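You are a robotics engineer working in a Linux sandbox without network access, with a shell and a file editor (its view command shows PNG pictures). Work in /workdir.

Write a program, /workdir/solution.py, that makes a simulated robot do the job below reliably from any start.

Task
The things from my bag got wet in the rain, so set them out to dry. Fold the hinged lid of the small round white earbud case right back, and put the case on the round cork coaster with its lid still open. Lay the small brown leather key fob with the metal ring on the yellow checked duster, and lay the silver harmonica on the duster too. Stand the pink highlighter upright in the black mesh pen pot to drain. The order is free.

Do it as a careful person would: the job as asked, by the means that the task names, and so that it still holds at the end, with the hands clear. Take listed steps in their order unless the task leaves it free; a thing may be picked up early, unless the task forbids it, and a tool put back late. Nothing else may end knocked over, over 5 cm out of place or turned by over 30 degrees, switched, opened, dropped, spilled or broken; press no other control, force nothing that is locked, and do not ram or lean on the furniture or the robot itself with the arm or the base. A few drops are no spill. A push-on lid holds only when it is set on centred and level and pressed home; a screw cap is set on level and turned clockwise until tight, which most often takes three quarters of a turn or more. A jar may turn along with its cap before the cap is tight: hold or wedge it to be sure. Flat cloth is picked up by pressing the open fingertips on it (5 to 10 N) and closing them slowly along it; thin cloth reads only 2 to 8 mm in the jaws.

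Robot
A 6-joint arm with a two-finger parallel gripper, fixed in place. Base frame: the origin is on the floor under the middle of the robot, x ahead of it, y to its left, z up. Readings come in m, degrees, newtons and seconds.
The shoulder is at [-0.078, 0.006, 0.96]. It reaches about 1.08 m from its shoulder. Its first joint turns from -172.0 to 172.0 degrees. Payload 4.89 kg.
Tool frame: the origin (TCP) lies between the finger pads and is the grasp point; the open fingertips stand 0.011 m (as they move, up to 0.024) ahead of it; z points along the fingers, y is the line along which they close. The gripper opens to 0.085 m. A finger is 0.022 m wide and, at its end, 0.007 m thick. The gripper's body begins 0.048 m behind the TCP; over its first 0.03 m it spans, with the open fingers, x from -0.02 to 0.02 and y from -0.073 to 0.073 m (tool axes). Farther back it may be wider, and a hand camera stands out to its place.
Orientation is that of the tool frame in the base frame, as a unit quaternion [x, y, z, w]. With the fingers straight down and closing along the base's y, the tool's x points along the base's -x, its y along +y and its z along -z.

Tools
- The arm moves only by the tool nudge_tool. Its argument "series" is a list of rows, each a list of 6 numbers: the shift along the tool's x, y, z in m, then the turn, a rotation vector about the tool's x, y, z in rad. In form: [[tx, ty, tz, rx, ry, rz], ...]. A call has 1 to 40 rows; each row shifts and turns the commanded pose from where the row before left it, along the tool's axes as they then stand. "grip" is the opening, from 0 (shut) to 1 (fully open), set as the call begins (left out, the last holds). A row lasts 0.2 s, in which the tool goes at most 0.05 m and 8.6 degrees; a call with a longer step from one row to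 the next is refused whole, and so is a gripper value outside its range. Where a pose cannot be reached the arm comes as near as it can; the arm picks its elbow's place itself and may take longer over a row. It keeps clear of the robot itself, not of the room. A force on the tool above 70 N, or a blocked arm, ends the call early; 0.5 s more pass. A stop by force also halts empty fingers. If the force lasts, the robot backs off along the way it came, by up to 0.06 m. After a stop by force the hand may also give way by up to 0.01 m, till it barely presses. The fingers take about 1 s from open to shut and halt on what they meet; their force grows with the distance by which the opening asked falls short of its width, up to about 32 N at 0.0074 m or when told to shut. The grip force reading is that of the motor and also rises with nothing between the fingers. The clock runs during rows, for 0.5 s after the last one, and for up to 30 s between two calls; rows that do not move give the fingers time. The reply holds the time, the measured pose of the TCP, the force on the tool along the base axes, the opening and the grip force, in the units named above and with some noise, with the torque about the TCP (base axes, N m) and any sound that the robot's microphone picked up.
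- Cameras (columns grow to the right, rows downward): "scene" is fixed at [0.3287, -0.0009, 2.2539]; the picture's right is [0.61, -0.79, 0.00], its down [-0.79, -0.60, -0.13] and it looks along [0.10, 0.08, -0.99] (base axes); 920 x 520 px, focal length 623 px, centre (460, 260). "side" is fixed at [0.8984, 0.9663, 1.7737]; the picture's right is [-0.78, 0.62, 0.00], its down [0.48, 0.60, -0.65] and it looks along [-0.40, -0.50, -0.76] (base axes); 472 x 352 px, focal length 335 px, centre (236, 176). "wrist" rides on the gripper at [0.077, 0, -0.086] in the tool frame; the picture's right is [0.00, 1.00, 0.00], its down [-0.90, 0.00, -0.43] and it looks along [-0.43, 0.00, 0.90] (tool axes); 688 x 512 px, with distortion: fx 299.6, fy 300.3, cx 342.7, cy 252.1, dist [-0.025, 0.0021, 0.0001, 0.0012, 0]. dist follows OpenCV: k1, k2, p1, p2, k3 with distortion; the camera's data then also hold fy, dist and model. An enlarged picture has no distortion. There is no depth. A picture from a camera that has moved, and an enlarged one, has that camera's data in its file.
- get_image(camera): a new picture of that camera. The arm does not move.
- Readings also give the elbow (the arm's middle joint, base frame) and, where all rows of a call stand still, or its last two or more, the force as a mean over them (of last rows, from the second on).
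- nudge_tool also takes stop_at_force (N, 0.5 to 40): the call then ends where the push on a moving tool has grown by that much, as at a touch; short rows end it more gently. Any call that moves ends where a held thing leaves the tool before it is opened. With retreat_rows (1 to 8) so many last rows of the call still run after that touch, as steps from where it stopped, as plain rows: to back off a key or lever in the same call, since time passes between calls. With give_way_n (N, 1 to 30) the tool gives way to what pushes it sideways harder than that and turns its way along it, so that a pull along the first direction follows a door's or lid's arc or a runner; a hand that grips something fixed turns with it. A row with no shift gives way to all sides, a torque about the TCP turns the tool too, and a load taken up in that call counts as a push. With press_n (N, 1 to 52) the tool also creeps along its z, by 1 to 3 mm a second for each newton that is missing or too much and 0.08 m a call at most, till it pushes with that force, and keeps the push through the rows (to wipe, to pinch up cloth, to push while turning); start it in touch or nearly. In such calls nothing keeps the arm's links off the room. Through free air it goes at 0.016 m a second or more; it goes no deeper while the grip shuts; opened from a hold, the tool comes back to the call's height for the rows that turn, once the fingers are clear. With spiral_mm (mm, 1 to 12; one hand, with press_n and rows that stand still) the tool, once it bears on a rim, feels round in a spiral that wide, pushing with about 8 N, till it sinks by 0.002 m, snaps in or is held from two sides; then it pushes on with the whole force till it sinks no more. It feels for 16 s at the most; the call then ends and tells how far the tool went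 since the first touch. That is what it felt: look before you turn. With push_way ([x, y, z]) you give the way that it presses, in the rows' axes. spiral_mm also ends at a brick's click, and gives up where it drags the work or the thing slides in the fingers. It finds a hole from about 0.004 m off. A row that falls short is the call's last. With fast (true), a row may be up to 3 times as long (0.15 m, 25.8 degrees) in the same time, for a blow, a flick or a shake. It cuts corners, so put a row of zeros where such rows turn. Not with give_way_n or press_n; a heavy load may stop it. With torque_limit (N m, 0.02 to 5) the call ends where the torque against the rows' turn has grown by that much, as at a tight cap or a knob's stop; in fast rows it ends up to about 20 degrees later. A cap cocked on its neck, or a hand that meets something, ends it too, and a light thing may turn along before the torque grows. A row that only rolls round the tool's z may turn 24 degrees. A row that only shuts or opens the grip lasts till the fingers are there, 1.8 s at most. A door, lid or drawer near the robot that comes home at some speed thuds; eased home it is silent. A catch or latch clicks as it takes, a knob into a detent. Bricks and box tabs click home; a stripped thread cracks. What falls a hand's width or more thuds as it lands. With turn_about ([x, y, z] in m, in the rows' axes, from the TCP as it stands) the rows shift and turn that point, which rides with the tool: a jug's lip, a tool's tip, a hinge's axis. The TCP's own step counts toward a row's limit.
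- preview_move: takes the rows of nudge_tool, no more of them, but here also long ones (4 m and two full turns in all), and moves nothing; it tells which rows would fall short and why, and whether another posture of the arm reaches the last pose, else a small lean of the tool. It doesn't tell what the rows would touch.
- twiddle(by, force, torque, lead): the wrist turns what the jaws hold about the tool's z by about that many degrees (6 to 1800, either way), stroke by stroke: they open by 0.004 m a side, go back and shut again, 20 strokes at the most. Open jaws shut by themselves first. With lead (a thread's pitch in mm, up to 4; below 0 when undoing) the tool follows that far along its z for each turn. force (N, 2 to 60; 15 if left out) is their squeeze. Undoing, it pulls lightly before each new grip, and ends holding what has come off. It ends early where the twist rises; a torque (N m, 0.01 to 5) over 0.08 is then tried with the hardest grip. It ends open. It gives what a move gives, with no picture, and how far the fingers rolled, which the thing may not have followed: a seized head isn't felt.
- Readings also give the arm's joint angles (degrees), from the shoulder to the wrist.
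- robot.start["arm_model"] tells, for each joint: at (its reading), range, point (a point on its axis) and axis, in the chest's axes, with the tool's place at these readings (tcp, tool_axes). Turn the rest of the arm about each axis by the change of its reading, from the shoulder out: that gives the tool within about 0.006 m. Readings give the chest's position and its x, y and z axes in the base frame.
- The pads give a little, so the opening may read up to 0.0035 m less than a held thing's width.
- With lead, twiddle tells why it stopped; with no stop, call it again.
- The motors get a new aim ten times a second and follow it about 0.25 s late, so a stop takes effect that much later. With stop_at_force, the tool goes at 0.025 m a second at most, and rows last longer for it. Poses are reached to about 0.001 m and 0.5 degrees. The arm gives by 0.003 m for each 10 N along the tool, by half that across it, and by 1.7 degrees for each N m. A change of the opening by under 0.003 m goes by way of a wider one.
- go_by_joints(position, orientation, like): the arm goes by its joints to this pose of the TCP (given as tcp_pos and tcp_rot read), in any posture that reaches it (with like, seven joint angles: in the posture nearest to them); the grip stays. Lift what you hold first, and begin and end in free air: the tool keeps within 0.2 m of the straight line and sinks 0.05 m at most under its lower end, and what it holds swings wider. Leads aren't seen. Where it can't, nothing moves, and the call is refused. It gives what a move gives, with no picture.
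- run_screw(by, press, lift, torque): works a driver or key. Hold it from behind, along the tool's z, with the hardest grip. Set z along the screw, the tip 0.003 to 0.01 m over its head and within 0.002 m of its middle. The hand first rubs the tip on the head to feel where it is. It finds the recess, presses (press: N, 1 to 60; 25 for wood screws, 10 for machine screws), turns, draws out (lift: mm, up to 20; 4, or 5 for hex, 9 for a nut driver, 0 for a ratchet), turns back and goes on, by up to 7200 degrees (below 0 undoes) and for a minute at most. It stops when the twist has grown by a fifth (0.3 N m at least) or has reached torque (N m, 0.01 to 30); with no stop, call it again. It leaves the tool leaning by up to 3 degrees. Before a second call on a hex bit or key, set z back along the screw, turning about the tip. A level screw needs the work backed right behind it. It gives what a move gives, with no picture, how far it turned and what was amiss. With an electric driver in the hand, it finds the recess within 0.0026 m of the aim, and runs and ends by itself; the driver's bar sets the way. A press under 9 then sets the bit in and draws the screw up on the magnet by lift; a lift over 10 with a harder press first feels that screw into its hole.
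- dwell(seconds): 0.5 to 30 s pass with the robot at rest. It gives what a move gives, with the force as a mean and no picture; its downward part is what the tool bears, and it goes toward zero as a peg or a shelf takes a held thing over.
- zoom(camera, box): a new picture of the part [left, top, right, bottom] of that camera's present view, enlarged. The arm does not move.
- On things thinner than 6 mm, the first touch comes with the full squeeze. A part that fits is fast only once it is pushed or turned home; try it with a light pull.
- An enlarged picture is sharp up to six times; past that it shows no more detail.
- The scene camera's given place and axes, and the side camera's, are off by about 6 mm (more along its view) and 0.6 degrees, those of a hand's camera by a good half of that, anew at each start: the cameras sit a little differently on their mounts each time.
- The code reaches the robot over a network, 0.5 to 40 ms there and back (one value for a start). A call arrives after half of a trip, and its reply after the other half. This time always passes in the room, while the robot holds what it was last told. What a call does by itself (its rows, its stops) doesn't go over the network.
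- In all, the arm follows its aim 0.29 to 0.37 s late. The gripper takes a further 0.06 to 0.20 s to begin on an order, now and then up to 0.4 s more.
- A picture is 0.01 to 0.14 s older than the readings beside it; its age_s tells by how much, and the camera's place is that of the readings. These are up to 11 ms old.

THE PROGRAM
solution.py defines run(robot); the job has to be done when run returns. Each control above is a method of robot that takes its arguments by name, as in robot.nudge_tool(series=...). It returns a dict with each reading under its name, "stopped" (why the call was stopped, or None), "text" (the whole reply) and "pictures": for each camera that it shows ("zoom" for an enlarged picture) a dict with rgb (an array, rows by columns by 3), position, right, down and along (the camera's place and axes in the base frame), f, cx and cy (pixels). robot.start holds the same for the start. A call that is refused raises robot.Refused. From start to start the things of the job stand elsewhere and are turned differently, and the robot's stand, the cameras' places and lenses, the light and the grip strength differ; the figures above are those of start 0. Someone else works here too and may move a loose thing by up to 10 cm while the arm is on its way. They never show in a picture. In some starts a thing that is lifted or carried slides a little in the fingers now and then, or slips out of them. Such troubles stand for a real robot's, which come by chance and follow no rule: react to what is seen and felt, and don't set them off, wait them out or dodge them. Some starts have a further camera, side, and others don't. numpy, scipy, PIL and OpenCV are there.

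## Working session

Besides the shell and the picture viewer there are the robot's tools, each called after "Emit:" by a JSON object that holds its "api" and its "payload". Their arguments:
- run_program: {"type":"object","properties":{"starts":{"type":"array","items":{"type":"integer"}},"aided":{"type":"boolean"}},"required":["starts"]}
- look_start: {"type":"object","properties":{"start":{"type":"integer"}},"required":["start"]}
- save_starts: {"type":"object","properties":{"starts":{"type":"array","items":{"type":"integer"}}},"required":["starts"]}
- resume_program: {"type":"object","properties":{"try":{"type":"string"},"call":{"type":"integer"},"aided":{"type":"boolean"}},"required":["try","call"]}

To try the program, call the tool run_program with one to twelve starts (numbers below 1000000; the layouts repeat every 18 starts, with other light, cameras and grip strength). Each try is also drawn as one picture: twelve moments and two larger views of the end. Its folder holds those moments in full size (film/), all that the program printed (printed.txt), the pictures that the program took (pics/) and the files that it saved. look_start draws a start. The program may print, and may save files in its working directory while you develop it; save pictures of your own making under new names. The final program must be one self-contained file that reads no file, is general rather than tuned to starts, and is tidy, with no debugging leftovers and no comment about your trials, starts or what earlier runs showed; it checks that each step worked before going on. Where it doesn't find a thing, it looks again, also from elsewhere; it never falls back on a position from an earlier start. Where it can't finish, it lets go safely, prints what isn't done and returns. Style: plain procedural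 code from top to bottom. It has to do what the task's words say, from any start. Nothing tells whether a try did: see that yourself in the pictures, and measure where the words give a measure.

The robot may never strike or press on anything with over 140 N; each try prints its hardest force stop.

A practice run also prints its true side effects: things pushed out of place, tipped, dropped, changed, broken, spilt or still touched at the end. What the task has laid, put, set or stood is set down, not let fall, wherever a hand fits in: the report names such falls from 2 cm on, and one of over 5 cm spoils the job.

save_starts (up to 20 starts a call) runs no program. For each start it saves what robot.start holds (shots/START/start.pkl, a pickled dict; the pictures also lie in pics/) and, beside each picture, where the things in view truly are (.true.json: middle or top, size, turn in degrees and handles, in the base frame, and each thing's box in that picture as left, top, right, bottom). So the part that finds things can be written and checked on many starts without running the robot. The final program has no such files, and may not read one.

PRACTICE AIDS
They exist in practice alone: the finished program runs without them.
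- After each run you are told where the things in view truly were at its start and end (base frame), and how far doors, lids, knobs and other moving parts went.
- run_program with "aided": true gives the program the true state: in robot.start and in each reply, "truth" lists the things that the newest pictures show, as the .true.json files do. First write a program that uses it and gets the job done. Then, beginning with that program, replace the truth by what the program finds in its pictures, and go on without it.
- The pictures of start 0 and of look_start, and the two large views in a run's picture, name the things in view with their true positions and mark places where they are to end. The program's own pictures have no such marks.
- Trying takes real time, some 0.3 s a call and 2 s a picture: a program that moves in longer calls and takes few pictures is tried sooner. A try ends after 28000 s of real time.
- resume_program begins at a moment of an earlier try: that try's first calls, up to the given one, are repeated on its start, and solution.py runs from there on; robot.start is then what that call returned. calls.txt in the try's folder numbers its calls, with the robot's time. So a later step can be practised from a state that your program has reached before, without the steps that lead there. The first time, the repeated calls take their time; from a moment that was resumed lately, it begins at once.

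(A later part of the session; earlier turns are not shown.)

```bash
cd /workdir/dev && cat p7_*.py
```

```text
# ---------------------------------------------------------------- choosing grasps and set-downs

HOVER = 0.07
GOALS = {HARMONICA: DUSTER, FOB: DUSTER, PEN: POT, CASE: COASTER}
CASE_WIDTH, DRAG = 0.038, 0.018
SLACK, TIGHT_SLACK = 0.016, 0.009
OPEN_ENOUGH = LID_OPEN - 5


def load_points(held):
    """Points of a held thing, close enough together for checking its clearance."""
    points = body_points(held.name, held.lid)
    points = points[::len(points) // 60 + 1]
    return np.vstack([points * (share, 1, 1) for share in (1, 0.7, 0.4, 0.1)])


def pinch(point, depth, width, yaw, pitch, roll=0):
    """The tool pose whose pads meet a thing at a point and end `depth` lower than it."""
    pose = turn(Z, yaw) @ POINTING_DOWN @ turn(X, roll) @ turn(Y, pitch)
    pad = moved(pose, np.array([(x, 0, fingertip(width) - back) for x in np.linspace(-0.011, 0.011, 23)
                                for back in np.linspace(0, 0.03, 31)]))
    level = pad[:, 2].min() + depth
    contact = pad[np.abs(pad[:, 2] - level) < 0.001].mean(0)
    return shift(point - np.r_[contact[:2], level]) @ pose


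def option(cost, tool, width, slack=SLACK):
    """A pose of the tool with the pads on either side of a thing, and what speaks against it."""
    return SimpleNamespace(cost=cost, tool=tool, width=width, opening=width + slack)


def grasps(name, pose):
    """The ways to grip a thing that lies in a pose."""
    centre, length, top = middle_of(name, pose), pose[:3, 0], pose[:3, 2]
    yaw = heading(length)

    def grasp(cost, point, depth, width, *angles):
        return option(cost, pinch(point, depth, width, *angles), width)

    if name == HARMONICA:
        return [grasp(50 * abs(along) + abs(pitch) / 40 + abs(roll) / 5, centre + along * length,
                      0.0065 - abs(roll) / 4000, 0.028, yaw + flip, pitch, roll)
                for along in (0, -0.012, 0.012, -0.024, 0.024) for flip in (0, 180)
                for pitch in (0, -15, 15, -30, 30, 45) for roll in (0, -8, 8, -16, 16)]
    if name == FOB:
        # The leather is gripped end to end, or else across the end that is clear of the ring.
        holds = [(abs(skew) / 15, 0, 0.046, 90 + skew) for skew in (0, -12, 12, -24, 24, -32, 32)]
        holds += [(3 + abs(skew) / 8, -0.018, 0.027, skew) for skew in (0, -12, 12)]
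        return [grasp(cost + abs(pitch) / 30 + abs(roll) / 2, centre + along * length, 0.003, width,
                      yaw + flip + skew, pitch, roll)
                for cost, along, width, skew in holds for flip in (0, 180)
                for pitch in (0, -12, 12, -24, 24, -33, 33, -40, 42, 50) for roll in (0, -3, 3)]
    if name == PEN:
        # Gripped near one end with the fingers slanting toward the other, it can be swung upright.
        return [grasp(abs(slant - 45) / 20 + 0.4 * (end < 0) + 0.5 * (side < 0) + 30 * (along - 0.034) + abs(roll) / 4,
                      centre + end * along * length, 0.0075, 0.017, heading(-end * side * length), side * slant, roll)
                for end in (1, -1) for along in (0.034, 0.045) for roll in (0, -8, 8)
                for side, slant in ((1, 45), (1, 55), (1, 35), (1, 25), (-1, 30))]
    if lean(top) > 20:
        # The hand leans part of the way with a case that lies: clear of the lid, and able to stand it up.
        return [grasp(abs(bias) / 15 + 1.5 * (flip < 0) + abs(roll) / 4, centre, 0.01, CASE_WIDTH,
                      heading(-flip * top), flip * (0.64 * lean(top) + bias), roll)
                for roll in (0, -8, 8, -16, 16) for flip in (1, -1) for bias in (0, -8, -16, -24, -32)]
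    return [grasp(abs(pitch) / 30 + abs(roll) / 5 + abs(skew) / 10, centre, 0.013, CASE_WIDTH,
                  yaw + flip + skew, pitch, roll)
            for flip in (0, 180) for skew in (0, -15, 15, -30, 30, -50, 50)
            for pitch in (0, -12, 12, -24, 24, 36) for roll in (0, -5, 5, -10, 10)]


def pose_cost(room, pose, opening):
    """What speaks against a pose of the hand: little room or little reach; infinite if it is barred."""
    points = moved(pose, hand_points(opening))
    free = clearance(room, points)
    behind_pads = hand_points(opening)[:, 2] < -0.02
    if free < 0.002 or points[behind_pads, 2].min() < world.desk + 0.01:
        return np.inf
    joints = joints_for(pose)
    if joints is None or arm_clearance(room, joints) < 0.012:
        return np.inf
    if joints_for(shift(HOVER * Z) @ pose, 0.3, joints) is None:
        return np.inf
    return 0.02 / free + abs(joints[6]) / 400 + 8 / joints[3]


def ranked(room, options):
    """The best possible ones among the options, with the costs of their poses added, in order."""
    possible = []
    for entry in sorted(options, key=lambda entry: entry.cost):
        if len(possible) >= 40 and entry.cost > min(other.cost for other in possible):
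            break
        entry.cost += pose_cost(room, entry.tool, entry.opening)
        if np.isfinite(entry.cost):
            possible.append(entry)
    return sorted(possible, key=lambda entry: entry.cost)


def lid_swings(case, lid):
    """The ways to swing the lid back, gripping it by its sides: (cost, tool poses)."""
    if lid < LID_CATCH:
        # A shut case is first tilted forward; it then rolls back on to its foot with the lid ajar.
        tilted = shift(0.005 * Z) @ turn(Y, 45, WAIST)
        motions = [shift(0.005 * Z), shift(-DRAG * X) @ tilted]
        motions += [tilted @ turn(-Y, angle, HINGE) for angle in range(0, 96, 19)]
        motions += [turn(Y, angle, TOE) @ turn(-Y, 50 + angle, HINGE) for angle in (30, 15, 0)]
        height, depth, pitches = 0.0045, 0.003, (0, 0)
    else:
        # The swing goes on past the lid's stop, so that the case leans back on its heel.
        motions = [turn(-Y, angle, HINGE) for angle in np.linspace(0, LID_OPEN - lid, 19)[1:]]
        motions += [turn(-Y, angle, HEEL) @ motions[-1] for angle in (5, 10)]
        motions = list(shift(0.002 * Z) @ motions)
        half = (LID_OPEN + 10 - lid) / 2
        height, depth, pitches = 0.0075, 0.0055, (12 - half, 12 + half)
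    motions = case @ ([np.eye(4)] + motions) @ np.linalg.inv(case)
    side = moved(case @ turn(-Y, lid, HINGE), Z * HINGE[2])
    side[2] = max(side[2], moved(case, HINGE)[2] + height)
    return [(abs(bias) / 30, motions @ pinch(side, depth, CASE_WIDTH, heading(case[:3, 0]) + flip, pitch + bias))
            for flip, pitch in zip((0, 180), pitches) for bias in (0, -8, 8, -16, 16, -24, 24)]


def best_swing(room, case, lid):
    """The cost and the number of the best way to fold the lid back."""
    costs = [cost + max(pose_cost(room, pose, CASE_WIDTH + SLACK) for pose in poses[[0, 2, len(poses) // 2, -1]])
             for cost, poses in lid_swings(case, lid)]
    return min(costs), int(np.argmin(costs))


def regrip_cost(room, case):
    """What it would cost to pick the open case up again, were it to roll on to its back."""
    choices = [ranked(room, grasps(CASE, case @ turn(Z, swerve) @ turn(-Y, 55, HEEL))[:3]) for swerve in (-25, 25)]
    return np.mean([min([entry.cost for entry in options] + [8]) for options in choices])


def set_downs(room, held):
    """The possible ways to set a held thing down at its goal, the best first."""
    goal = world.things[GOALS[held.name]].pose[:3, 3]
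    options = []
    for yaw in range(0, 360, 15):
        frame = shift(goal) @ turn(Z, yaw)
        if held.name == PEN:
            lower_end = np.sign(held.pose[2, 0])
            across = (np.linalg.inv(held.pose) @ turn(Z, 90))[:3, 0]
            upright = turn(Y, 90 * lower_end) @ turn(X, -np.degrees(np.arctan2(across[2], across[1])))
            options.append((0, frame @ shift(0.066 * Z) @ upright))
        elif held.name == CASE and held.lid >= OPEN_ENOUGH:
            # Let go on its toe it would rock over backward, so it is set down heel first.
            pose = frame @ shift(LOOKS[COASTER].top * Z + 0.006 * X)
            options.append((regrip_cost(room, pose), pose @ turn(-Y, 0.6)))
        elif held.name == CASE:
            # Until its lid is folded, the case needs room behind it, and room for the hand's swing.
            pose = frame @ shift(LOOKS[COASTER].top * Z + 0.02 * X)
            options.append((min(20, best_swing(room, pose, min(held.lid, 80))[0]) + regrip_cost(room, pose), pose))
        else:
            others = [thing_points(name) for name in (FOB, HARMONICA) if name in world.things and name != held.name]
            for flip in (0, 180):
                pose = frame @ shift(0.04 * Y) @ turn(Z, flip) @ held.rest
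                points = moved(pose, load_points(held))
                apart = min([cKDTree(other).query(points)[0].min() for other in others] + [0.05])
                inside = cKDTree(thing_points(DUSTER)).query(points)[0].min()
                options.append((0.1 / (apart + 0.001) + 0.05 / min(inside + 0.001, 0.05), pose))
    return ranked(room, [option(cost, pose @ np.linalg.inv(held.pose), held.width) for cost, pose in options])


def as_held(name, tool, width):
    """A thing as it will sit in the hand: the pads centre it and turn it square to themselves."""
    thing = world.things[name]
    pose = np.linalg.inv(tool) @ thing.pose
    contact = middle_of(name, pose)
    if name != FOB:
        up = tool[2, :3]
        pose = turn(unit(np.cross(Y, up)), np.degrees(np.arcsin(up[1])), contact) @ pose
    lying = turn(Z, -heading(thing.pose[:3, 0])) @ placed_at(thing.pose, np.zeros(3))
    rest = shift(-Z * moved(lying, body_points(name, thing.lid))[:, 2].min()) @ lying
    return SimpleNamespace(name=name, lid=thing.lid, pose=shift(-contact[1] * Y) @ pose, rest=rest,
                           origin=thing.pose, grasp=tool, width=width)


def choose_grasp(name):
    """The best grasp of a thing from which it can also be set down at its goal."""
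    room = surroundings(name)
    goal_room = surroundings(name, GOALS[name])
    options = grasps(name, world.things[name].pose)
    for grasp in options:
        grasp.cost += sum(np.dot(gap(grasp.tool, failed), (1000, 1)) < 15 for failed in world.failed_grasps)
    options += [option(grasp.cost + 2, grasp.tool, grasp.width, TIGHT_SLACK) for grasp in options]
    for grasp in ranked(room, options):
        if set_downs(goal_room, as_held(name, grasp.tool, grasp.width)):
            log("grasp", name, grasp.cost, "open", grasp.opening, grasp.tool[:3, 3], "z", grasp.tool[:3, 2], "y", grasp.tool[:3, 1], joints_for(grasp.tool), clearance(room, moved(grasp.tool, hand_points(grasp.opening))))  #DEV
            return grasp
    raise LookupError(f"no way was found to grip the {name}")


def choose_set_down(held):
    """The best tool pose for setting the held thing down at its goal."""
    options = set_downs(surroundings(GOALS[held.name]), held)
    if not options:
        raise RuntimeError(f"there is no room for the hand at the {GOALS[held.name]}")
    tool = min(options, key=lambda entry: entry.cost + abs(joints_for(entry.tool)[6] - world.joints[6]) / 200).tool
    log("place", held.name, options[0].cost, tool[:3, 3], "z", tool[:3, 2], "x", tool[:3, 0], joints_for(tool))  #DEV
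    return tool


# ---------------------------------------------------------------- handling

def holding(width):
    """Whether the fingers are closed on something of about this width."""
    return 0.65 * width < world.width < width + 0.007


def confirm_hold():
    if not holding(world.held.width):
        raise RuntimeError(f"the {world.held.name} slipped out of the fingers")


def confirm_place(robot, name):
    if not still_there(robot, name):
        raise RuntimeError(f"the {name} is no longer where it was seen")


def sits_as_before(robot):
    """Check that the held thing has not slid in the fingers; if it has, note how it now sits."""
    confirm_hold()
    held = world.held
    if held.name not in (PEN, CASE):
        return True
    swept = np.vstack([moved(pose, load_points(held)) for pose in world.tcp @ pivots(held)])
    pose = slid_pose(hand_view(robot, swept, past_load=False), held)
    log("sits", held.name, pose is not None and ("SLID", gap(pose, held.pose)), error(held.name, SimpleNamespace(pose=world.tcp @ held.pose)))  #DEV
    if pose is not None:
        held.pose = pose
    return pose is None


def rise(robot, height=HOVER):
    return follow(robot, [shift(height * Z) @ world.aim], step=0.012, pause=1)


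def pick_up(robot, name):
    grasp = choose_grasp(name)
    world.failed_grasps.append(grasp.tool)
    on_thing = np.linalg.inv(world.things[name].pose) @ grasp.tool
    travel(robot, shift(HOVER * Z) @ grasp.tool, grip=grasp.opening / FULL_OPENING)
    confirm_place(robot, name)
    tool = world.things[name].pose @ on_thing
    if name in (FOB, PEN):
        # Thin things are gripped right down at the desk, so feel for it.
        swing = (fingertip(grasp.width) - fingertip(grasp.opening)) * -tool[2, 2]
        touched = lower_to(robot, shift(-(swing + 0.006) * Z) @ tool, 3)
        short = world.aim[2, 3] + swing - tool[2, 3] - abs(tool[2, 1]) * grasp.opening / 2
        log("touch", touched, short, world.tcp[2, 3] - world.aim[2, 3])  #DEV
        if short > 0.005:
            raise RuntimeError(f"the fingers met something beside the {name}")
        rise(robot, swing + 0.001 if touched else swing + 0.003)
    elif lower_to(robot, tool) and world.aim[2, 3] - tool[2, 3] > 0.003:
        raise RuntimeError(f"the fingers met something beside the {name}")
    confirm_place(robot, name)
    set_opening(robot, grasp.width + 0.005, 1)
    set_opening(robot, 0, 3)
    log("width", world.width)  #DEV
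    if not holding(grasp.width):
        raise RuntimeError(f"the fingers did not close on the {name}")
    world.held = as_held(name, world.tcp, grasp.width)
    del world.things[name]
    if not rise(robot, 0.02) or not holding(grasp.width):
        raise RuntimeError(f"the {name} did not come up with the hand")
    world.failed_grasps.pop()


def put_down(robot, tool):
    """Lower the held thing until it stands, with the tool about at this pose, and let it go."""
    name = world.held.name
    touched = lower_to(robot, shift(-0.012 * Z) @ tool, 3)
    short = world.aim[2, 3] - tool[2, 3]
    log("down", touched, short, world.width)  #DEV
    confirm_hold()
    if not touched or short > 0.025:
        raise RuntimeError(f"the {name} did not come to rest where it should")
    if name == CASE and sits_as_before(robot):
        # The open case only just balances, so its foot has to lie quite flat when it is let go.
        press_down(robot, 12)
        press_down(robot, 2)
    inhand(robot, "down")  #DEV
    let_go(robot)


def let_go(robot):
    """Open the fingers gently and draw the hand out upward."""
    held, world.held = world.held, None
    width = world.width
    if held:
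        pose = world.tcp @ held.pose
        world.things[held.name] = SimpleNamespace(pose=pose, lid=held.lid)
        note_place(held.name, pose)
    set_opening(robot, width + 0.005, 4)
    set_opening(robot, width + SLACK)
    rise(robot)


def carry_to_goal(robot):
    goal = GOALS[world.held.name]
    sits_as_before(robot)
    for _ in range(3):
        tool, seen_at = choose_set_down(world.held), world.things[goal].pose[:3, 3]
        travel(robot, shift((LOOKS[goal].top + 0.022) * Z) @ tool)
        if sits_as_before(robot):
            break
    confirm_place(robot, goal)
    tool = shift(world.things[goal].pose[:3, 3] - seen_at) @ tool
    lower_to(robot, shift((0.75 * LOOKS[goal].top + 0.004) * Z) @ tool, 3)
    confirm_hold()
    confirm_place(robot, goal)
    put_down(robot, tool)


def swing_lid(robot):
    """Grip the lid by its sides and swing it round its hinge: to the stop, or ajar if it is shut."""
    case = world.things[CASE]
    shut = case.lid < LID_CATCH
    number = best_swing(surroundings(CASE, COASTER), case.pose, case.lid)[1]
    first = lid_swings(case.pose, case.lid)[number][1][0]
    log("swing", number, shut)  #DEV
    travel(robot, shift(0.045 * Z) @ first, grip=(CASE_WIDTH + SLACK) / FULL_OPENING)
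    confirm_place(robot, CASE)
    poses = lid_swings(world.things[CASE].pose, case.lid)[number][1]
    if lower_to(robot, poses[0]):
        raise RuntimeError("the fingers met something beside the lid")
    set_opening(robot, CASE_WIDTH + 0.004, 1)
    set_opening(robot, 0 if shut else CASE_WIDTH - 0.005, 3)
    log("lid width", world.width)  #DEV
    if world.width < CASE_WIDTH - (0.007 if shut else 0.004):
        raise RuntimeError("the fingers did not close on the lid")
    if shut:
        # Drawn along on its front, the body drags behind and so comes out of the lid's catch.
        follow(robot, poses[1:3], pause=1, stop_at_force=15)
        press_down(robot, 3)
        press_down(robot, 3, DRAG * case.pose[:3, 0])
    follow(robot, poses[3 if shut else 1:], pause=1, stop_at_force=15)
    let_go(robot)
    case = world.things[CASE]
    case.pose, case.lid = case.pose @ turn(-Y, 45, HEEL), LID_OPEN
    note_place(CASE, case.pose)


def take_back(robot):
    """Bring the held thing over the place that it came from, lying as it did there if the hand can."""
    held = world.held
    tool = held.origin @ np.linalg.inv(held.pose)
    if not np.isfinite(pose_cost(surroundings(), tool, held.width + TIGHT_SLACK)):
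        tool = held.grasp
    lowest = moved(tool @ held.pose, load_points(held))[:, 2].min()
    rise(robot, 0.01)
    travel(robot, shift((world.desk + 0.025 - lowest) * Z) @ tool)


def recover(robot):
    """After a step has failed: put back what is held, or else set it down on the spot, and draw back."""
    set_opening(robot, 0 if world.held else world.width + 0.004)
    if world.held and holding(world.held.width):
        with contextlib.suppress(RuntimeError, robot.Refused):
            take_back(robot)
    if world.held and holding(world.held.width):
        lower_to(robot, shift((world.desk - world.aim[2, 3]) * Z) @ world.aim, 3)
        let_go(robot)
    if world.held:
        note_place(world.held.name, world.tcp @ world.held.pose)
        world.held = None
    rise(robot, max(0, world.desk + 0.1 - world.aim[2, 3]))


# ---------------------------------------------------------------- checking

def pen_stands_in_pot(robot):
    """Whether the highlighter passes through the pot's mouth, seen aslant from three sides."""
    pot = world.things[POT].pose[:3, 3]
    mouth = pot + Z * (LOOKS[POT].top - 0.01)
    grid = level_grid(mouth, 90, 0.001)
    pink = np.linalg.norm(grid - mouth, axis=2) < 0.04
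    for view in scan(robot, POT, pot, slant=18).close:
        pink &= against_wood(sample(view, grid)[0], world.wood) @ (1, -1, 0) > 0.25
    log("pink", pink.sum())  #DEV
    if not 60 < pink.sum() < 1500:
        return False
    world.things[PEN] = SimpleNamespace(pose=shift(grid[pink].mean(0) - 0.024 * Z) @ turn(Y, 90), lid=0)
    return True


def is_in_place(robot, name):
    """Look at a thing and at its goal, and tell whether it is there."""
    goal = GOALS[name]
    locate(robot, goal)
    middle = world.things[goal].pose[:3, 3]
    if name == PEN:
        if PEN in world.handled and pen_stands_in_pot(robot):
            return True
        locate(robot, PEN)
        return False
    locate(robot, name)
    thing = world.things[name]
    if name == CASE:
        return np.linalg.norm((thing.pose[:3, 3] - middle)[:2]) < 0.03 and lean(thing.pose[:3, 2]) < 10
    outline = cv2.convexHull(np.float32(thing_points(DUSTER)[:, :2]))
    return all(cv2.pointPolygonTest(outline, (float(x), float(y)), True) > 0.008 for x, y, _ in thing_points(name))


def lid_can_be_swung(on_coaster):
    """Whether the case stands with room to swing its lid; off the coaster, only with ample room."""
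    case, room = world.things[CASE], surroundings(CASE, COASTER)
    if case.lid >= OPEN_ENOUGH or lean(case.pose[:3, 2]) > 10:
        return False
    cost = best_swing(room, case.pose, case.lid)[0] + regrip_cost(room, case.pose)
    log("can swing", cost)  #DEV
    return cost < (np.inf if on_coaster else 4)


def set_out(robot, name):
    """Work on one thing until it is seen to be right; tell whether it was right from the first."""
    troubles = 0
    for step in itertools.count():
        try:
            placed = is_in_place(robot, name)
            if placed and (name != CASE or world.things[CASE].lid >= OPEN_ENOUGH):
                world.undone.pop(name, None)
                return step == 0
            world.undone[name] = "its lid is not folded right back" if placed else "it is not set in its place"
            if step == 10 or troubles == 4:
                return False
            world.handled.add(name)
            world.measured.discard(name)
            if name == CASE and lid_can_be_swung(placed):
                swing_lid(robot)
            else:
                pick_up(robot, name)
                carry_to_goal(robot)
        except (RuntimeError, robot.Refused) as trouble:
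            log("TROUBLE", name, trouble)  #DEV
            troubles += 1
            world.undone[name] = str(trouble)
            world.measured -= {name, GOALS[name]}
            recover(robot)
            if step == 10 or troubles > 4:
                return False
        except LookupError as trouble:
            world.undone[name] = str(trouble)
            return False


# ---------------------------------------------------------------- the job

def begin(robot):
    start = robot.start
    take_readings(start)
    world.aim, world.steady = world.tcp, 15
    world.arm, world.chest = start["arm_model"], np.array(start["chest position"])
    world.base = world.chest + world.arm["point"][0]
    world.camera, world.camera_tcp = as_view(start["pictures"]["wrist"]), world.tcp
    world.mount = np.zeros(6)
    world.desk = 0.75  # A usual desk, until it is measured.
    world.heights = np.zeros((CELLS, CELLS), np.float32)
    world.solid = np.zeros((CELLS, CELLS), bool)
    world.overview, world.failed_grasps = [], []
    world.things, world.last_place = {}, {}
    world.held, world.handled, world.measured = None, set(), set()
    world.undone = {name: "not begun" for name in GOALS}


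def run(robot):
    begin(robot)
    for _ in range(4):
        try:
            if world.undone:
                survey(robot)
            for name in (CASE, FOB, PEN, POT, COASTER):
                if name not in world.last_place:
                    with contextlib.suppress(LookupError):
                        locate(robot, name)
            # The job is done once a whole round finds nothing left to do.
            if all([set_out(robot, name) for name in GOALS]):
                break
        except (RuntimeError, ValueError, cv2.error, robot.Refused):
            log("TROUBLE outside", __import__("traceback").format_exc())  #DEV
            with contextlib.suppress(RuntimeError, robot.Refused):
                recover(robot)
        world.measured.clear()
    for name, reason in world.undone.items():
        print(f"Not done: {name}: {reason}")
```

Emit:
{"api": "run_program", "payload": {"starts": [73,74,75,76,77,78], "aided": false}}

```text
start 73: the program ran to its end; ended at 692 s after 484 calls; force stops 0; side effects: none; picture: runs/033_start73/film.png
truly, at the start (base frame, m): earbud case lid middle [0.192, 0.65, 0.796], turned to 29.7 degrees (shut 0.0, open 105.0); coaster middle [0.397, 0.353, 0.753], turned 73.0 degrees; key fob middle [0.496, 0.847, 0.756], turned -72.0 degrees; duster middle [0.449, 0.175, 0.751], its own corners [[0.338, 0.055, 0.751], [0.553, 0.06, 0.753], [0.551, 0.279, 0.753], [0.336, 0.275, 0.752]], 100% lying open; harmonica middle [0.652, 0.465, 0.76], turned 112.0 degrees; highlighter middle [0.394, 0.569, 0.758], turned -172.0 degrees; pen pot middle [0.543, 0.462, 0.799], turned 176.0 degrees; keyboard fader middle [0.628, 0.294, 0.802], slid to 0.0 (shut 0.0, open 0.06); microphone fader middle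 [0.628, 0.338, 0.802], slid to 0.0 (shut 0.0, open 0.06); computer fader middle [0.628, 0.25, 0.802], slid to 0.0 (shut 0.0, open 0.06); main fader middle [0.628, 0.188, 0.802], slid to 0.0 (shut 0.0, open 0.06); keyboard gain knob middle [0.742, 0.294, 0.803], turned to -135.0 degrees (shut -135.0, open 135.0); microphone gain knob middle [0.742, 0.338, 0.803], turned to -135.0 degrees (shut -135.0, open 135.0); computer gain knob middle [0.742, 0.25, 0.803], turned to -135.0 degrees (shut -135.0, open 135.0); mixer middle [0.72, 0.26, 0.772], turned -90.0 degrees; aa battery middle [0.602, 0.1, 0.757], turned 70.0 degrees
truly, at the end (base frame, m): earbud case lid middle [0.385, 0.374, 0.799], turned to 105.0 degrees (shut 0.0, open 105.0); earbud case middle [0.4, 0.348, 0.77], turned 30.0 degrees; coaster middle [0.398, 0.353, 0.753], turned 73.0 degrees; key fob middle [0.426, 0.163, 0.754], turned 120.0 degrees; duster middle [0.449, 0.175, 0.751], its own corners [[0.338, 0.055, 0.751], [0.554, 0.06, 0.753], [0.551, 0.279, 0.753], [0.336, 0.275, 0.752]], 100% lying open; harmonica middle [0.488, 0.187, 0.761], turned 106.0 degrees; highlighter middle [0.542, 0.459, 0.815], turned 139.0 degrees; pen pot middle [0.543, 0.462, 0.799], turned 176.0 degrees; microphone fader middle [0.628, 0.338, 0.802], slid to 0.0 (shut 0.0, open 0.06); keyboard fader middle [0.628, 0.294, 0.802], slid to 0.0 (shut 0.0, open 0.06); computer fader middle [0.628, 0.25, 0.802], slid to 0.0 (shut 0.0, open 0.06); main fader middle [0.628, 0.188, 0.802], slid to 0.0 (shut 0.0, open 0.06); keyboard gain knob middle [0.742, 0.294, 0.803], turned to -135.0 degrees (shut -135.0, open 135.0); computer gain knob middle [0.742, 0.25, 0.803], turned to -135.0 degrees (shut -135.0, open 135.0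); mixer middle [0.72, 0.26, 0.772], turned -90.0 degrees; aa battery middle [0.602, 0.1, 0.757], turned 70.0 degrees
truly, parts that move: earbud case lid turns from 0 (shut) to 105 (open) degrees: 29.7 at the start, 28.5 to 105 on the way, 105 at the end; keyboard fader slides from 0 (shut) to 60 (open) mm: 0 at the start, 0 to 0 on the way, 0 at the end; microphone fader slides from 0 (shut) to 60 (open) mm: 0 at the start, 0 to 0 on the way, 0 at the end; computer fader slides from 0 (shut) to 60 (open) mm: 0 at the start, 0 to 0 on the way, 0 at the end; main fader slides from 0 (shut) to 60 (open) mm: 0 at the start, 0 to 0 on the way, 0 at the end; keyboard gain knob turns from -135 (shut) to 135 (open) degrees: -135 at the start, -135 to -135 on the way, -135 at the end; microphone gain knob turns from -135 (shut) to 135 (open) degrees: -135 at the start, -135 to -135 on the way, -135 at the end; computer gain knob turns from -135 (shut) to 135 (open) degrees: -135 at the start, -135 to -135 on the way, -135 at the end

start 74: the program ran to its end; ended at 1072 s after 706 calls; force stops 0; side effects: none; picture: runs/033_start74/film.png
truly, at the start (base frame, m): earbud case lid middle [0.34, 0.746, 0.796], turned to 29.7 degrees (shut 0.0, open 105.0); earbud case middle [0.336, 0.75, 0.767], turned -138.0 degrees; coaster middle [0.434, 0.468, 0.753], turned -151.0 degrees; key fob middle [0.411, 0.76, 0.756], turned 44.0 degrees; duster middle [0.499, 0.275, 0.751], its own corners [[0.388, 0.155, 0.751], [0.603, 0.16, 0.753], [0.601, 0.379, 0.753], [0.386, 0.375, 0.752]], 100% lying open; harmonica middle [0.705, 0.589, 0.76], turned 134.0 degrees; highlighter middle [0.508, 0.601, 0.758], turned 13.0 degrees; pen pot middle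 [0.572, 0.477, 0.799], turned -88.0 degrees; microphone fader middle [0.678, 0.438, 0.802], slid to 0.0 (shut 0.0, open 0.06); keyboard fader middle [0.678, 0.394, 0.802], slid to 0.0 (shut 0.0, open 0.06); computer fader middle [0.678, 0.35, 0.802], slid to 0.0 (shut 0.0, open 0.06); main fader middle [0.678, 0.288, 0.802], slid to 0.0 (shut 0.0, open 0.06)
truly, at the end (base frame, m): earbud case lid middle [0.428, 0.492, 0.799], turned to 105.0 degrees (shut 0.0, open 105.0); earbud case middle [0.438, 0.463, 0.77], turned 19.0 degrees; coaster middle [0.436, 0.469, 0.753], turned -150.0 degrees; key fob middle [0.475, 0.234, 0.754], turned -39.0 degrees; duster middle [0.499, 0.275, 0.751], its own corners [[0.388, 0.156, 0.751], [0.604, 0.159, 0.753], [0.602, 0.379, 0.753], [0.387, 0.376, 0.752]], 100% lying open; harmonica middle [0.498, 0.316, 0.761], turned 180.0 degrees; highlighter middle [0.567, 0.479, 0.815], turned 160.0 degrees; pen pot middle [0.572, 0.477, 0.799], turned -88.0 degrees; microphone fader middle [0.678, 0.438, 0.802], slid to 0.0 (shut 0.0, open 0.06); keyboard fader middle [0.678, 0.394, 0.802], slid to 0.0 (shut 0.0, open 0.06); computer fader middle [0.678, 0.35, 0.802], slid to 0.0 (shut 0.0, open 0.06); main fader middle [0.678, 0.288, 0.802], slid to 0.0 (shut 0.0, open 0.06); microphone gain knob middle [0.792, 0.438, 0.803], turned to -135.0 degrees (shut -135.0, open 135.0); keyboard gain knob middle [0.792, 0.394, 0.803], turned to -135.0 degrees (shut -135.0, open 135.0); computer gain knob middle [0.792, 0.35, 0.803], turned to -135.0 degrees (shut -135.0, open 135.0); mixer middle [0.77, 0.36, 0.772], turned -90.0 degrees
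truly, parts that move: earbud case lid turns from 0 (shut) to 105 (open) degrees: 29.7 at the start, 24 to 105 on the way, 105 at the end; microphone fader slides from 0 (shut) to 60 (open) mm: 0 at the start, 0 to 0 on the way, 0 at the end; keyboard fader slides from 0 (shut) to 60 (open) mm: 0 at the start, 0 to 0 on the way, 0 at the end; computer fader slides from 0 (shut) to 60 (open) mm: 0 at the start, 0 to 0 on the way, 0 at the end; main fader slides from 0 (shut) to 60 (open) mm: 0 at the start, 0 to 0 on the way, 0 at the end; right arrow key slides from 0 (shut) to 4 (open) mm: -0 at the start, -0 to -0 on the way, -0 at the end; down arrow key slides from 0 (shut) to 4 (open) mm: -0 at the start, -0 to -0 on the way, -0 at the end; PgDn key slides from 0 (shut) to 4 (open) mm: -0 at the start, -0 to -0 on the way, -0 at the end

start 75: the program ran to its end; ended at 2892 s after 1865 calls; force stops 0; side effects: mouse left was pressed out of turn; picture: runs/033_start75/film.png
truly, at the start (base frame, m): earbud case lid middle [0.201, 0.732, 0.796], turned to 29.7 degrees (shut 0.0, open 105.0); earbud case middle [0.197, 0.737, 0.767], turned -143.0 degrees; coaster middle [0.48, 0.508, 0.753], turned -91.0 degrees; key fob middle [0.343, 0.94, 0.756], turned 90.0 degrees; duster middle [0.499, 0.275, 0.751], its own corners [[0.388, 0.155, 0.751], [0.603, 0.16, 0.753], [0.601, 0.379, 0.753], [0.386, 0.375, 0.752]], 100% lying open; harmonica middle [0.767, 0.532, 0.76], turned -80.0 degrees; highlighter middle [0.49, 0.583, 0.758], turned 179.0 degrees; pen pot middle [0.623, 0.655, 0.799], turned 146.0 degrees
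truly, at the end (base frame, m): earbud case lid middle [0.369, 0.29, 0.015], turned to 90.9 degrees (shut 0.0, open 105.0); coaster middle [0.48, 0.508, 0.753], turned -91.0 degrees; key fob middle [0.455, 0.254, 0.754], turned -63.0 degrees; duster middle [0.499, 0.275, 0.751], its own corners [[0.388, 0.155, 0.751], [0.603, 0.16, 0.753], [0.601, 0.379, 0.753], [0.386, 0.375, 0.752]], 100% lying open; harmonica middle [0.54, 0.277, 0.761], turned -90.0 degrees; highlighter middle [0.624, 0.655, 0.815], turned 124.0 degrees; pen pot middle [0.623, 0.655, 0.799], turned 146.0 degrees; microphone middle [0.87, 0.615, 0.865], turned -90.0 degrees; microphone plug middle [0.855, 0.438, 0.803], turned -90.0 degrees; keys line plug middle [0.855, 0.394, 0.803], turned -90.0 degrees; microphone cord middle [0.961, 0.521, 0.796]; computer line plug middle [0.881, 0.35, 0.803], turned -90.0 degrees; keys line cord middle [0.989, 0.397, 0.819]; computer line cord middle [1.009, 0.344, 0.853]; mixer middle [0.77, 0.36, 0.772], turned -90.0 degrees; memory stick middle [0.724, 0.675, 0.754], turned 20.0 degrees
truly, parts that move: earbud case lid turns from 0 (shut) to 105 (open) degrees: 29.7 at the start, 27 to 103.8 on the way, 90.9 at the end; right arrow key slides from 0 (shut) to 4 (open) mm: -0 at the start, -0 to -0 on the way, -0 at the end; down arrow key slides from 0 (shut) to 4 (open) mm: -0 at the start, -0 to -0 on the way, -0 at the end; up arrow key slides from 0 (shut) to 4 (open) mm: -0 at the start, -0 to -0 on the way, -0 at the end; PgDn key slides from 0 (shut) to 4 (open) mm: -0 at the start, -0 to -0 on the way, -0 at the end; PgUp key slides from 0 (shut) to 4 (open) mm: -0 at the start, -0 to -0 on the way, -0 at the end; left arrow key slides from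 0 (shut) to 4 (open) mm: -0 at the start, -0 to -0 on the way, -0 at the end; End key slides from 0 (shut) to 4 (open) mm: -0 at the start, -0 to -0 on the way, -0 at the end
Not done: earbud case: the earbud case was not found

start 76: the program ran to its end; ended at 838 s after 579 calls; force stops 0; side effects: pen pot was pushed out of place; picture: runs/033_start76/film.png
truly, at the start (base frame, m): earbud case lid middle [0.148, 0.791, 0.796], turned to 29.7 degrees (shut 0.0, open 105.0); earbud case middle [0.154, 0.789, 0.767], turned 74.0 degrees; coaster middle [0.351, 0.476, 0.753], turned 159.0 degrees; key fob middle [0.315, 0.77, 0.756], turned -139.0 degrees; duster middle [0.449, 0.275, 0.751], its own corners [[0.338, 0.155, 0.751], [0.553, 0.16, 0.753], [0.551, 0.379, 0.753], [0.336, 0.375, 0.752]], 100% lying open; harmonica middle [0.56, 0.631, 0.76], turned 10.0 degrees; highlighter middle [0.441, 0.635, 0.758], turned -101.0 degrees; pen pot middle [0.68, 0.583, 0.799], turned 65.0 degrees
truly, at the end (base frame, m): earbud case lid middle [0.351, 0.494, 0.8], turned to 102.7 degrees (shut 0.0, open 105.0); earbud case middle [0.351, 0.464, 0.77], turned 0.0 degrees; coaster middle [0.352, 0.472, 0.753], turned 160.0 degrees; key fob middle [0.456, 0.246, 0.754], turned -179.0 degrees; duster middle [0.449, 0.275, 0.751], its own corners [[0.338, 0.155, 0.751], [0.554, 0.16, 0.753], [0.551, 0.379, 0.753], [0.336, 0.375, 0.752]], 100% lying open; harmonica middle [0.465, 0.313, 0.761], turned -15.0 degrees; highlighter middle [0.588, 0.545, 0.815], turned -56.0 degrees; pen pot middle [0.589, 0.543, 0.799], turned 49.0 degrees; microphone fader middle [0.628, 0.438, 0.802], slid to 0.0 (shut 0.0, open 0.06); keyboard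 fader middle [0.628, 0.394, 0.802], slid to 0.0 (shut 0.0, open 0.06); computer fader middle [0.628, 0.35, 0.802], slid to 0.0 (shut 0.0, open 0.06); main fader middle [0.628, 0.288, 0.802], slid to 0.0 (shut 0.0, open 0.06); microphone gain knob middle [0.742, 0.438, 0.803], turned to -135.0 degrees (shut -135.0, open 135.0); keyboard gain knob middle [0.742, 0.394, 0.803], turned to -135.0 degrees (shut -135.0, open 135.0); mixer middle [0.72, 0.36, 0.772], turned -90.0 degrees; computer gain knob middle [0.742, 0.35, 0.803], turned to -135.0 degrees (shut -135.0, open 135.0)
truly, parts that move: earbud case lid turns from 0 (shut) to 105 (open) degrees: 29.7 at the start, 29.6 to 102.7 on the way, 102.7 at the end; G5 piano key turns from 0 (shut) to 3 (open) degrees: -0 at the start, -0 to -0 on the way, -0 at the end; F5 piano key turns from 0 (shut) to 3 (open) degrees: -0 at the start, -0 to -0 on the way, -0 at the end; A5 piano key turns from 0 (shut) to 3 (open) degrees: -0 at the start, -0 to -0 on the way, -0 at the end; B5 piano key turns from 0 (shut) to 3 (open) degrees: -0 at the start, -0 to -0 on the way, -0 at the end; E5 piano key turns from 0 (shut) to 3 (open) degrees: -0 at the start, -0 to -0 on the way, -0 at the end; D5 piano key turns from 0 (shut) to 3 (open) degrees: -0 at the start, -0 to -0 on the way, -0 at the end; C6 piano key turns from 0 (shut) to 3 (open) degrees: -0 at the start, -0 to -0 on the way, -0 at the end

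start 77: the program ran to its end; ended at 2706 s after 1787 calls; force stops 0; side effects: none; picture: runs/033_start77/film.png
truly, at the start (base frame, m): earbud case lid middle [0.256, 0.778, 0.796], turned to 29.7 degrees (shut 0.0, open 105.0); earbud case middle [0.252, 0.783, 0.767], turned -141.0 degrees; coaster middle [0.407, 0.521, 0.753], turned 0.0 degrees; key fob middle [0.174, 0.75, 0.756], turned -178.0 degrees; duster middle [0.449, 0.275, 0.751], its own corners [[0.338, 0.155, 0.751], [0.553, 0.16, 0.753], [0.551, 0.379, 0.753], [0.336, 0.375, 0.752]], 100% lying open; harmonica middle [0.655, 0.537, 0.76], turned 112.0 degrees; highlighter middle [0.483, 0.642, 0.758], turned -164.0 degrees; pen pot middle [0.513, 0.506, 0.799], turned -178.0 degrees; B5 piano key middle [0.048, 0.9, 0.805], turned to -0.0 degrees (shut 0.0, open 3.0); A5 piano key middle [0.022, 0.9, 0.805], turned to -0.0 degrees (shut 0.0, open 3.0); C6 piano key middle [0.068, 0.909, 0.805], turned to -0.0 degrees (shut 0.0, open 3.0); G5 piano key middle [-0.003, 0.899, 0.805], turned to -0.0 degrees (shut 0.0, open 3.0); F5 piano key middle [-0.028, 0.897, 0.804], turned to -0.0 degrees (shut 0.0, open 3.0); E5 piano key middle [-0.046, 0.898, 0.804], turned to -0.0 degrees (shut 0.0, open 3.0); A sharp 5 piano key middle [0.036, 0.928, 0.809], turned to -0.0 degrees (shut 0.0, open 3.0)
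truly, at the end (base frame, m): earbud case lid middle [0.39, 0.488, 0.771], turned to 104.8 degrees (shut 0.0, open 105.0); earbud case middle [0.423, 0.516, 0.771], turned 130.0 degrees; coaster middle [0.411, 0.523, 0.753], turned -1.0 degrees; key fob middle [0.403, 0.29, 0.754], turned -106.0 degrees; duster middle [0.449, 0.275, 0.751], its own corners [[0.338, 0.155, 0.751], [0.553, 0.16, 0.753], [0.551, 0.379, 0.753], [0.336, 0.375, 0.752]], 100% lying open; harmonica middle [0.49, 0.272, 0.761], turned 90.0 degrees; highlighter middle [0.513, 0.505, 0.815], turned 170.0 degrees; pen pot middle [0.513, 0.506, 0.799], turned -178.0 degrees; main fader middle [0.628, 0.288, 0.802], slid to 0.0 (shut 0.0, open 0.06); computer fader middle [0.628, 0.35, 0.802], slid to 0.0 (shut 0.0, open 0.06); keyboard fader middle [0.628, 0.394, 0.802], slid to 0.0 (shut 0.0, open 0.06); microphone fader middle [0.628, 0.438, 0.802], slid to 0.0 (shut 0.0, open 0.06); aa battery middle [0.602, 0.2, 0.757], turned 70.0 degrees; computer gain knob middle [0.742, 0.35, 0.803], turned to -135.0 degrees (shut -135.0, open 135.0); aa battery middle [0.633, 0.188, 0.757], turned 95.0 degrees; keyboard gain knob middle [0.742, 0.394, 0.803], turned to -135.0 degrees (shut -135.0, open 135.0)
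truly, parts that move: earbud case lid turns from 0 (shut) to 105 (open) degrees: 29.7 at the start, 25.7 to 105 on the way, 104.8 at the end; B5 piano key turns from 0 (shut) to 3 (open) degrees: -0 at the start, -0 to -0 on the way, -0 at the end; A5 piano key turns from 0 (shut) to 3 (open) degrees: -0 at the start, -0 to -0 on the way, -0 at the end; C6 piano key turns from 0 (shut) to 3 (open) degrees: -0 at the start, -0 to -0 on the way, -0 at the end; G5 piano key turns from 0 (shut) to 3 (open) degrees: -0 at the start, -0 to -0 on the way, -0 at the end; F5 piano key turns from 0 (shut) to 3 (open) degrees: -0 at the start, -0 to -0 on the way, -0 at the end; E5 piano key turns from 0 (shut) to 3 (open) degrees: -0 at the start, -0 to -0 on the way, -0 at the end; A sharp 5 piano key turns from 0 (shut) to 3 (open) degrees: -0 at the start, -0 to -0 on the way, -0 at the end
Not done: earbud case: the earbud case was not found

start 78: the program ran to its end; ended at 657 s after 480 calls; force stops 0; side effects: none; picture: runs/033_start78/film.png
truly, at the start (base frame, m): earbud case lid middle [0.303, 0.755, 0.796], turned to 29.7 degrees (shut 0.0, open 105.0); earbud case middle [0.308, 0.752, 0.767], turned 65.0 degrees; coaster middle [0.41, 0.527, 0.753], turned 117.0 degrees; key fob middle [0.491, 0.916, 0.756], turned -32.0 degrees; duster middle [0.449, 0.275, 0.751], its own corners [[0.338, 0.155, 0.751], [0.553, 0.16, 0.753], [0.551, 0.379, 0.753], [0.336, 0.375, 0.752]], 100% lying open; harmonica middle [0.54, 0.66, 0.76], turned 0.0 degrees; highlighter middle [0.4, 0.63, 0.758], turned 0.0 degrees; pen pot middle [0.624, 0.572, 0.799], turned 167.0 degrees
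truly, at the end (base frame, m): earbud case lid middle [0.414, 0.536, 0.8], turned to 101.9 degrees (shut 0.0, open 105.0); earbud case middle [0.406, 0.508, 0.77], turned -15.0 degrees; coaster middle [0.41, 0.527, 0.753], turned 117.0 degrees; key fob middle [0.459, 0.251, 0.754], turned -166.0 degrees; duster middle [0.449, 0.275, 0.751], its own corners [[0.338, 0.155, 0.751], [0.553, 0.16, 0.753], [0.551, 0.379, 0.753], [0.336, 0.375, 0.752]], 100% lying open; harmonica middle [0.451, 0.315, 0.761], turned 0.0 degrees; highlighter middle [0.701, 0.525, 0.815], turned 4.0 degrees; pen pot middle [0.7, 0.523, 0.799], turned 167.0 degrees; microphone fader middle [0.628, 0.438, 0.802], slid to 0.0 (shut 0.0, open 0.06); keyboard fader middle [0.628, 0.394, 0.802], slid to 0.0 (shut 0.0, open 0.06); computer fader middle [0.628, 0.35, 0.802], slid to 0.0 (shut 0.0, open 0.06); main fader middle [0.628, 0.288, 0.802], slid to 0.0 (shut 0.0, open 0.06); microphone gain knob middle [0.742, 0.438, 0.803], turned to -135.0 degrees (shut -135.0, open 135.0); keyboard gain knob middle [0.742, 0.394, 0.803], turned to -135.0 degrees (shut -135.0, open 135.0); memory stick middle [0.674, 0.675, 0.754], turned 20.0 degrees; computer gain knob middle [0.742, 0.35, 0.803], turned to -135.0 degrees (shut -135.0, open 135.0)
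truly, parts that move: earbud case lid turns from 0 (shut) to 105 (open) degrees: 29.7 at the start, 26.3 to 101.9 on the way, 101.9 at the end; G5 piano key turns from 0 (shut) to 3 (open) degrees: -0 at the start, -0 to -0 on the way, -0 at the end; A5 piano key turns from 0 (shut) to 3 (open) degrees: -0 at the start, -0 to -0 on the way, -0 at the end; F5 piano key turns from 0 (shut) to 3 (open) degrees: -0 at the start, -0 to -0 on the way, -0 at the end; B5 piano key turns from 0 (shut) to 3 (open) degrees: -0 at the start, -0 to -0 on the way, -0 at the end; E5 piano key turns from 0 (shut) to 3 (open) degrees: -0 at the start, -0 to -0 on the way, -0 at the end; D5 piano key turns from 0 (shut) to 3 (open) degrees: -0 at the start, -0 to -0 on the way, -0 at the end; C6 piano key turns from 0 (shut) to 3 (open) degrees: -0 at the start, -0 to -0 on the way, -0 at the end
```

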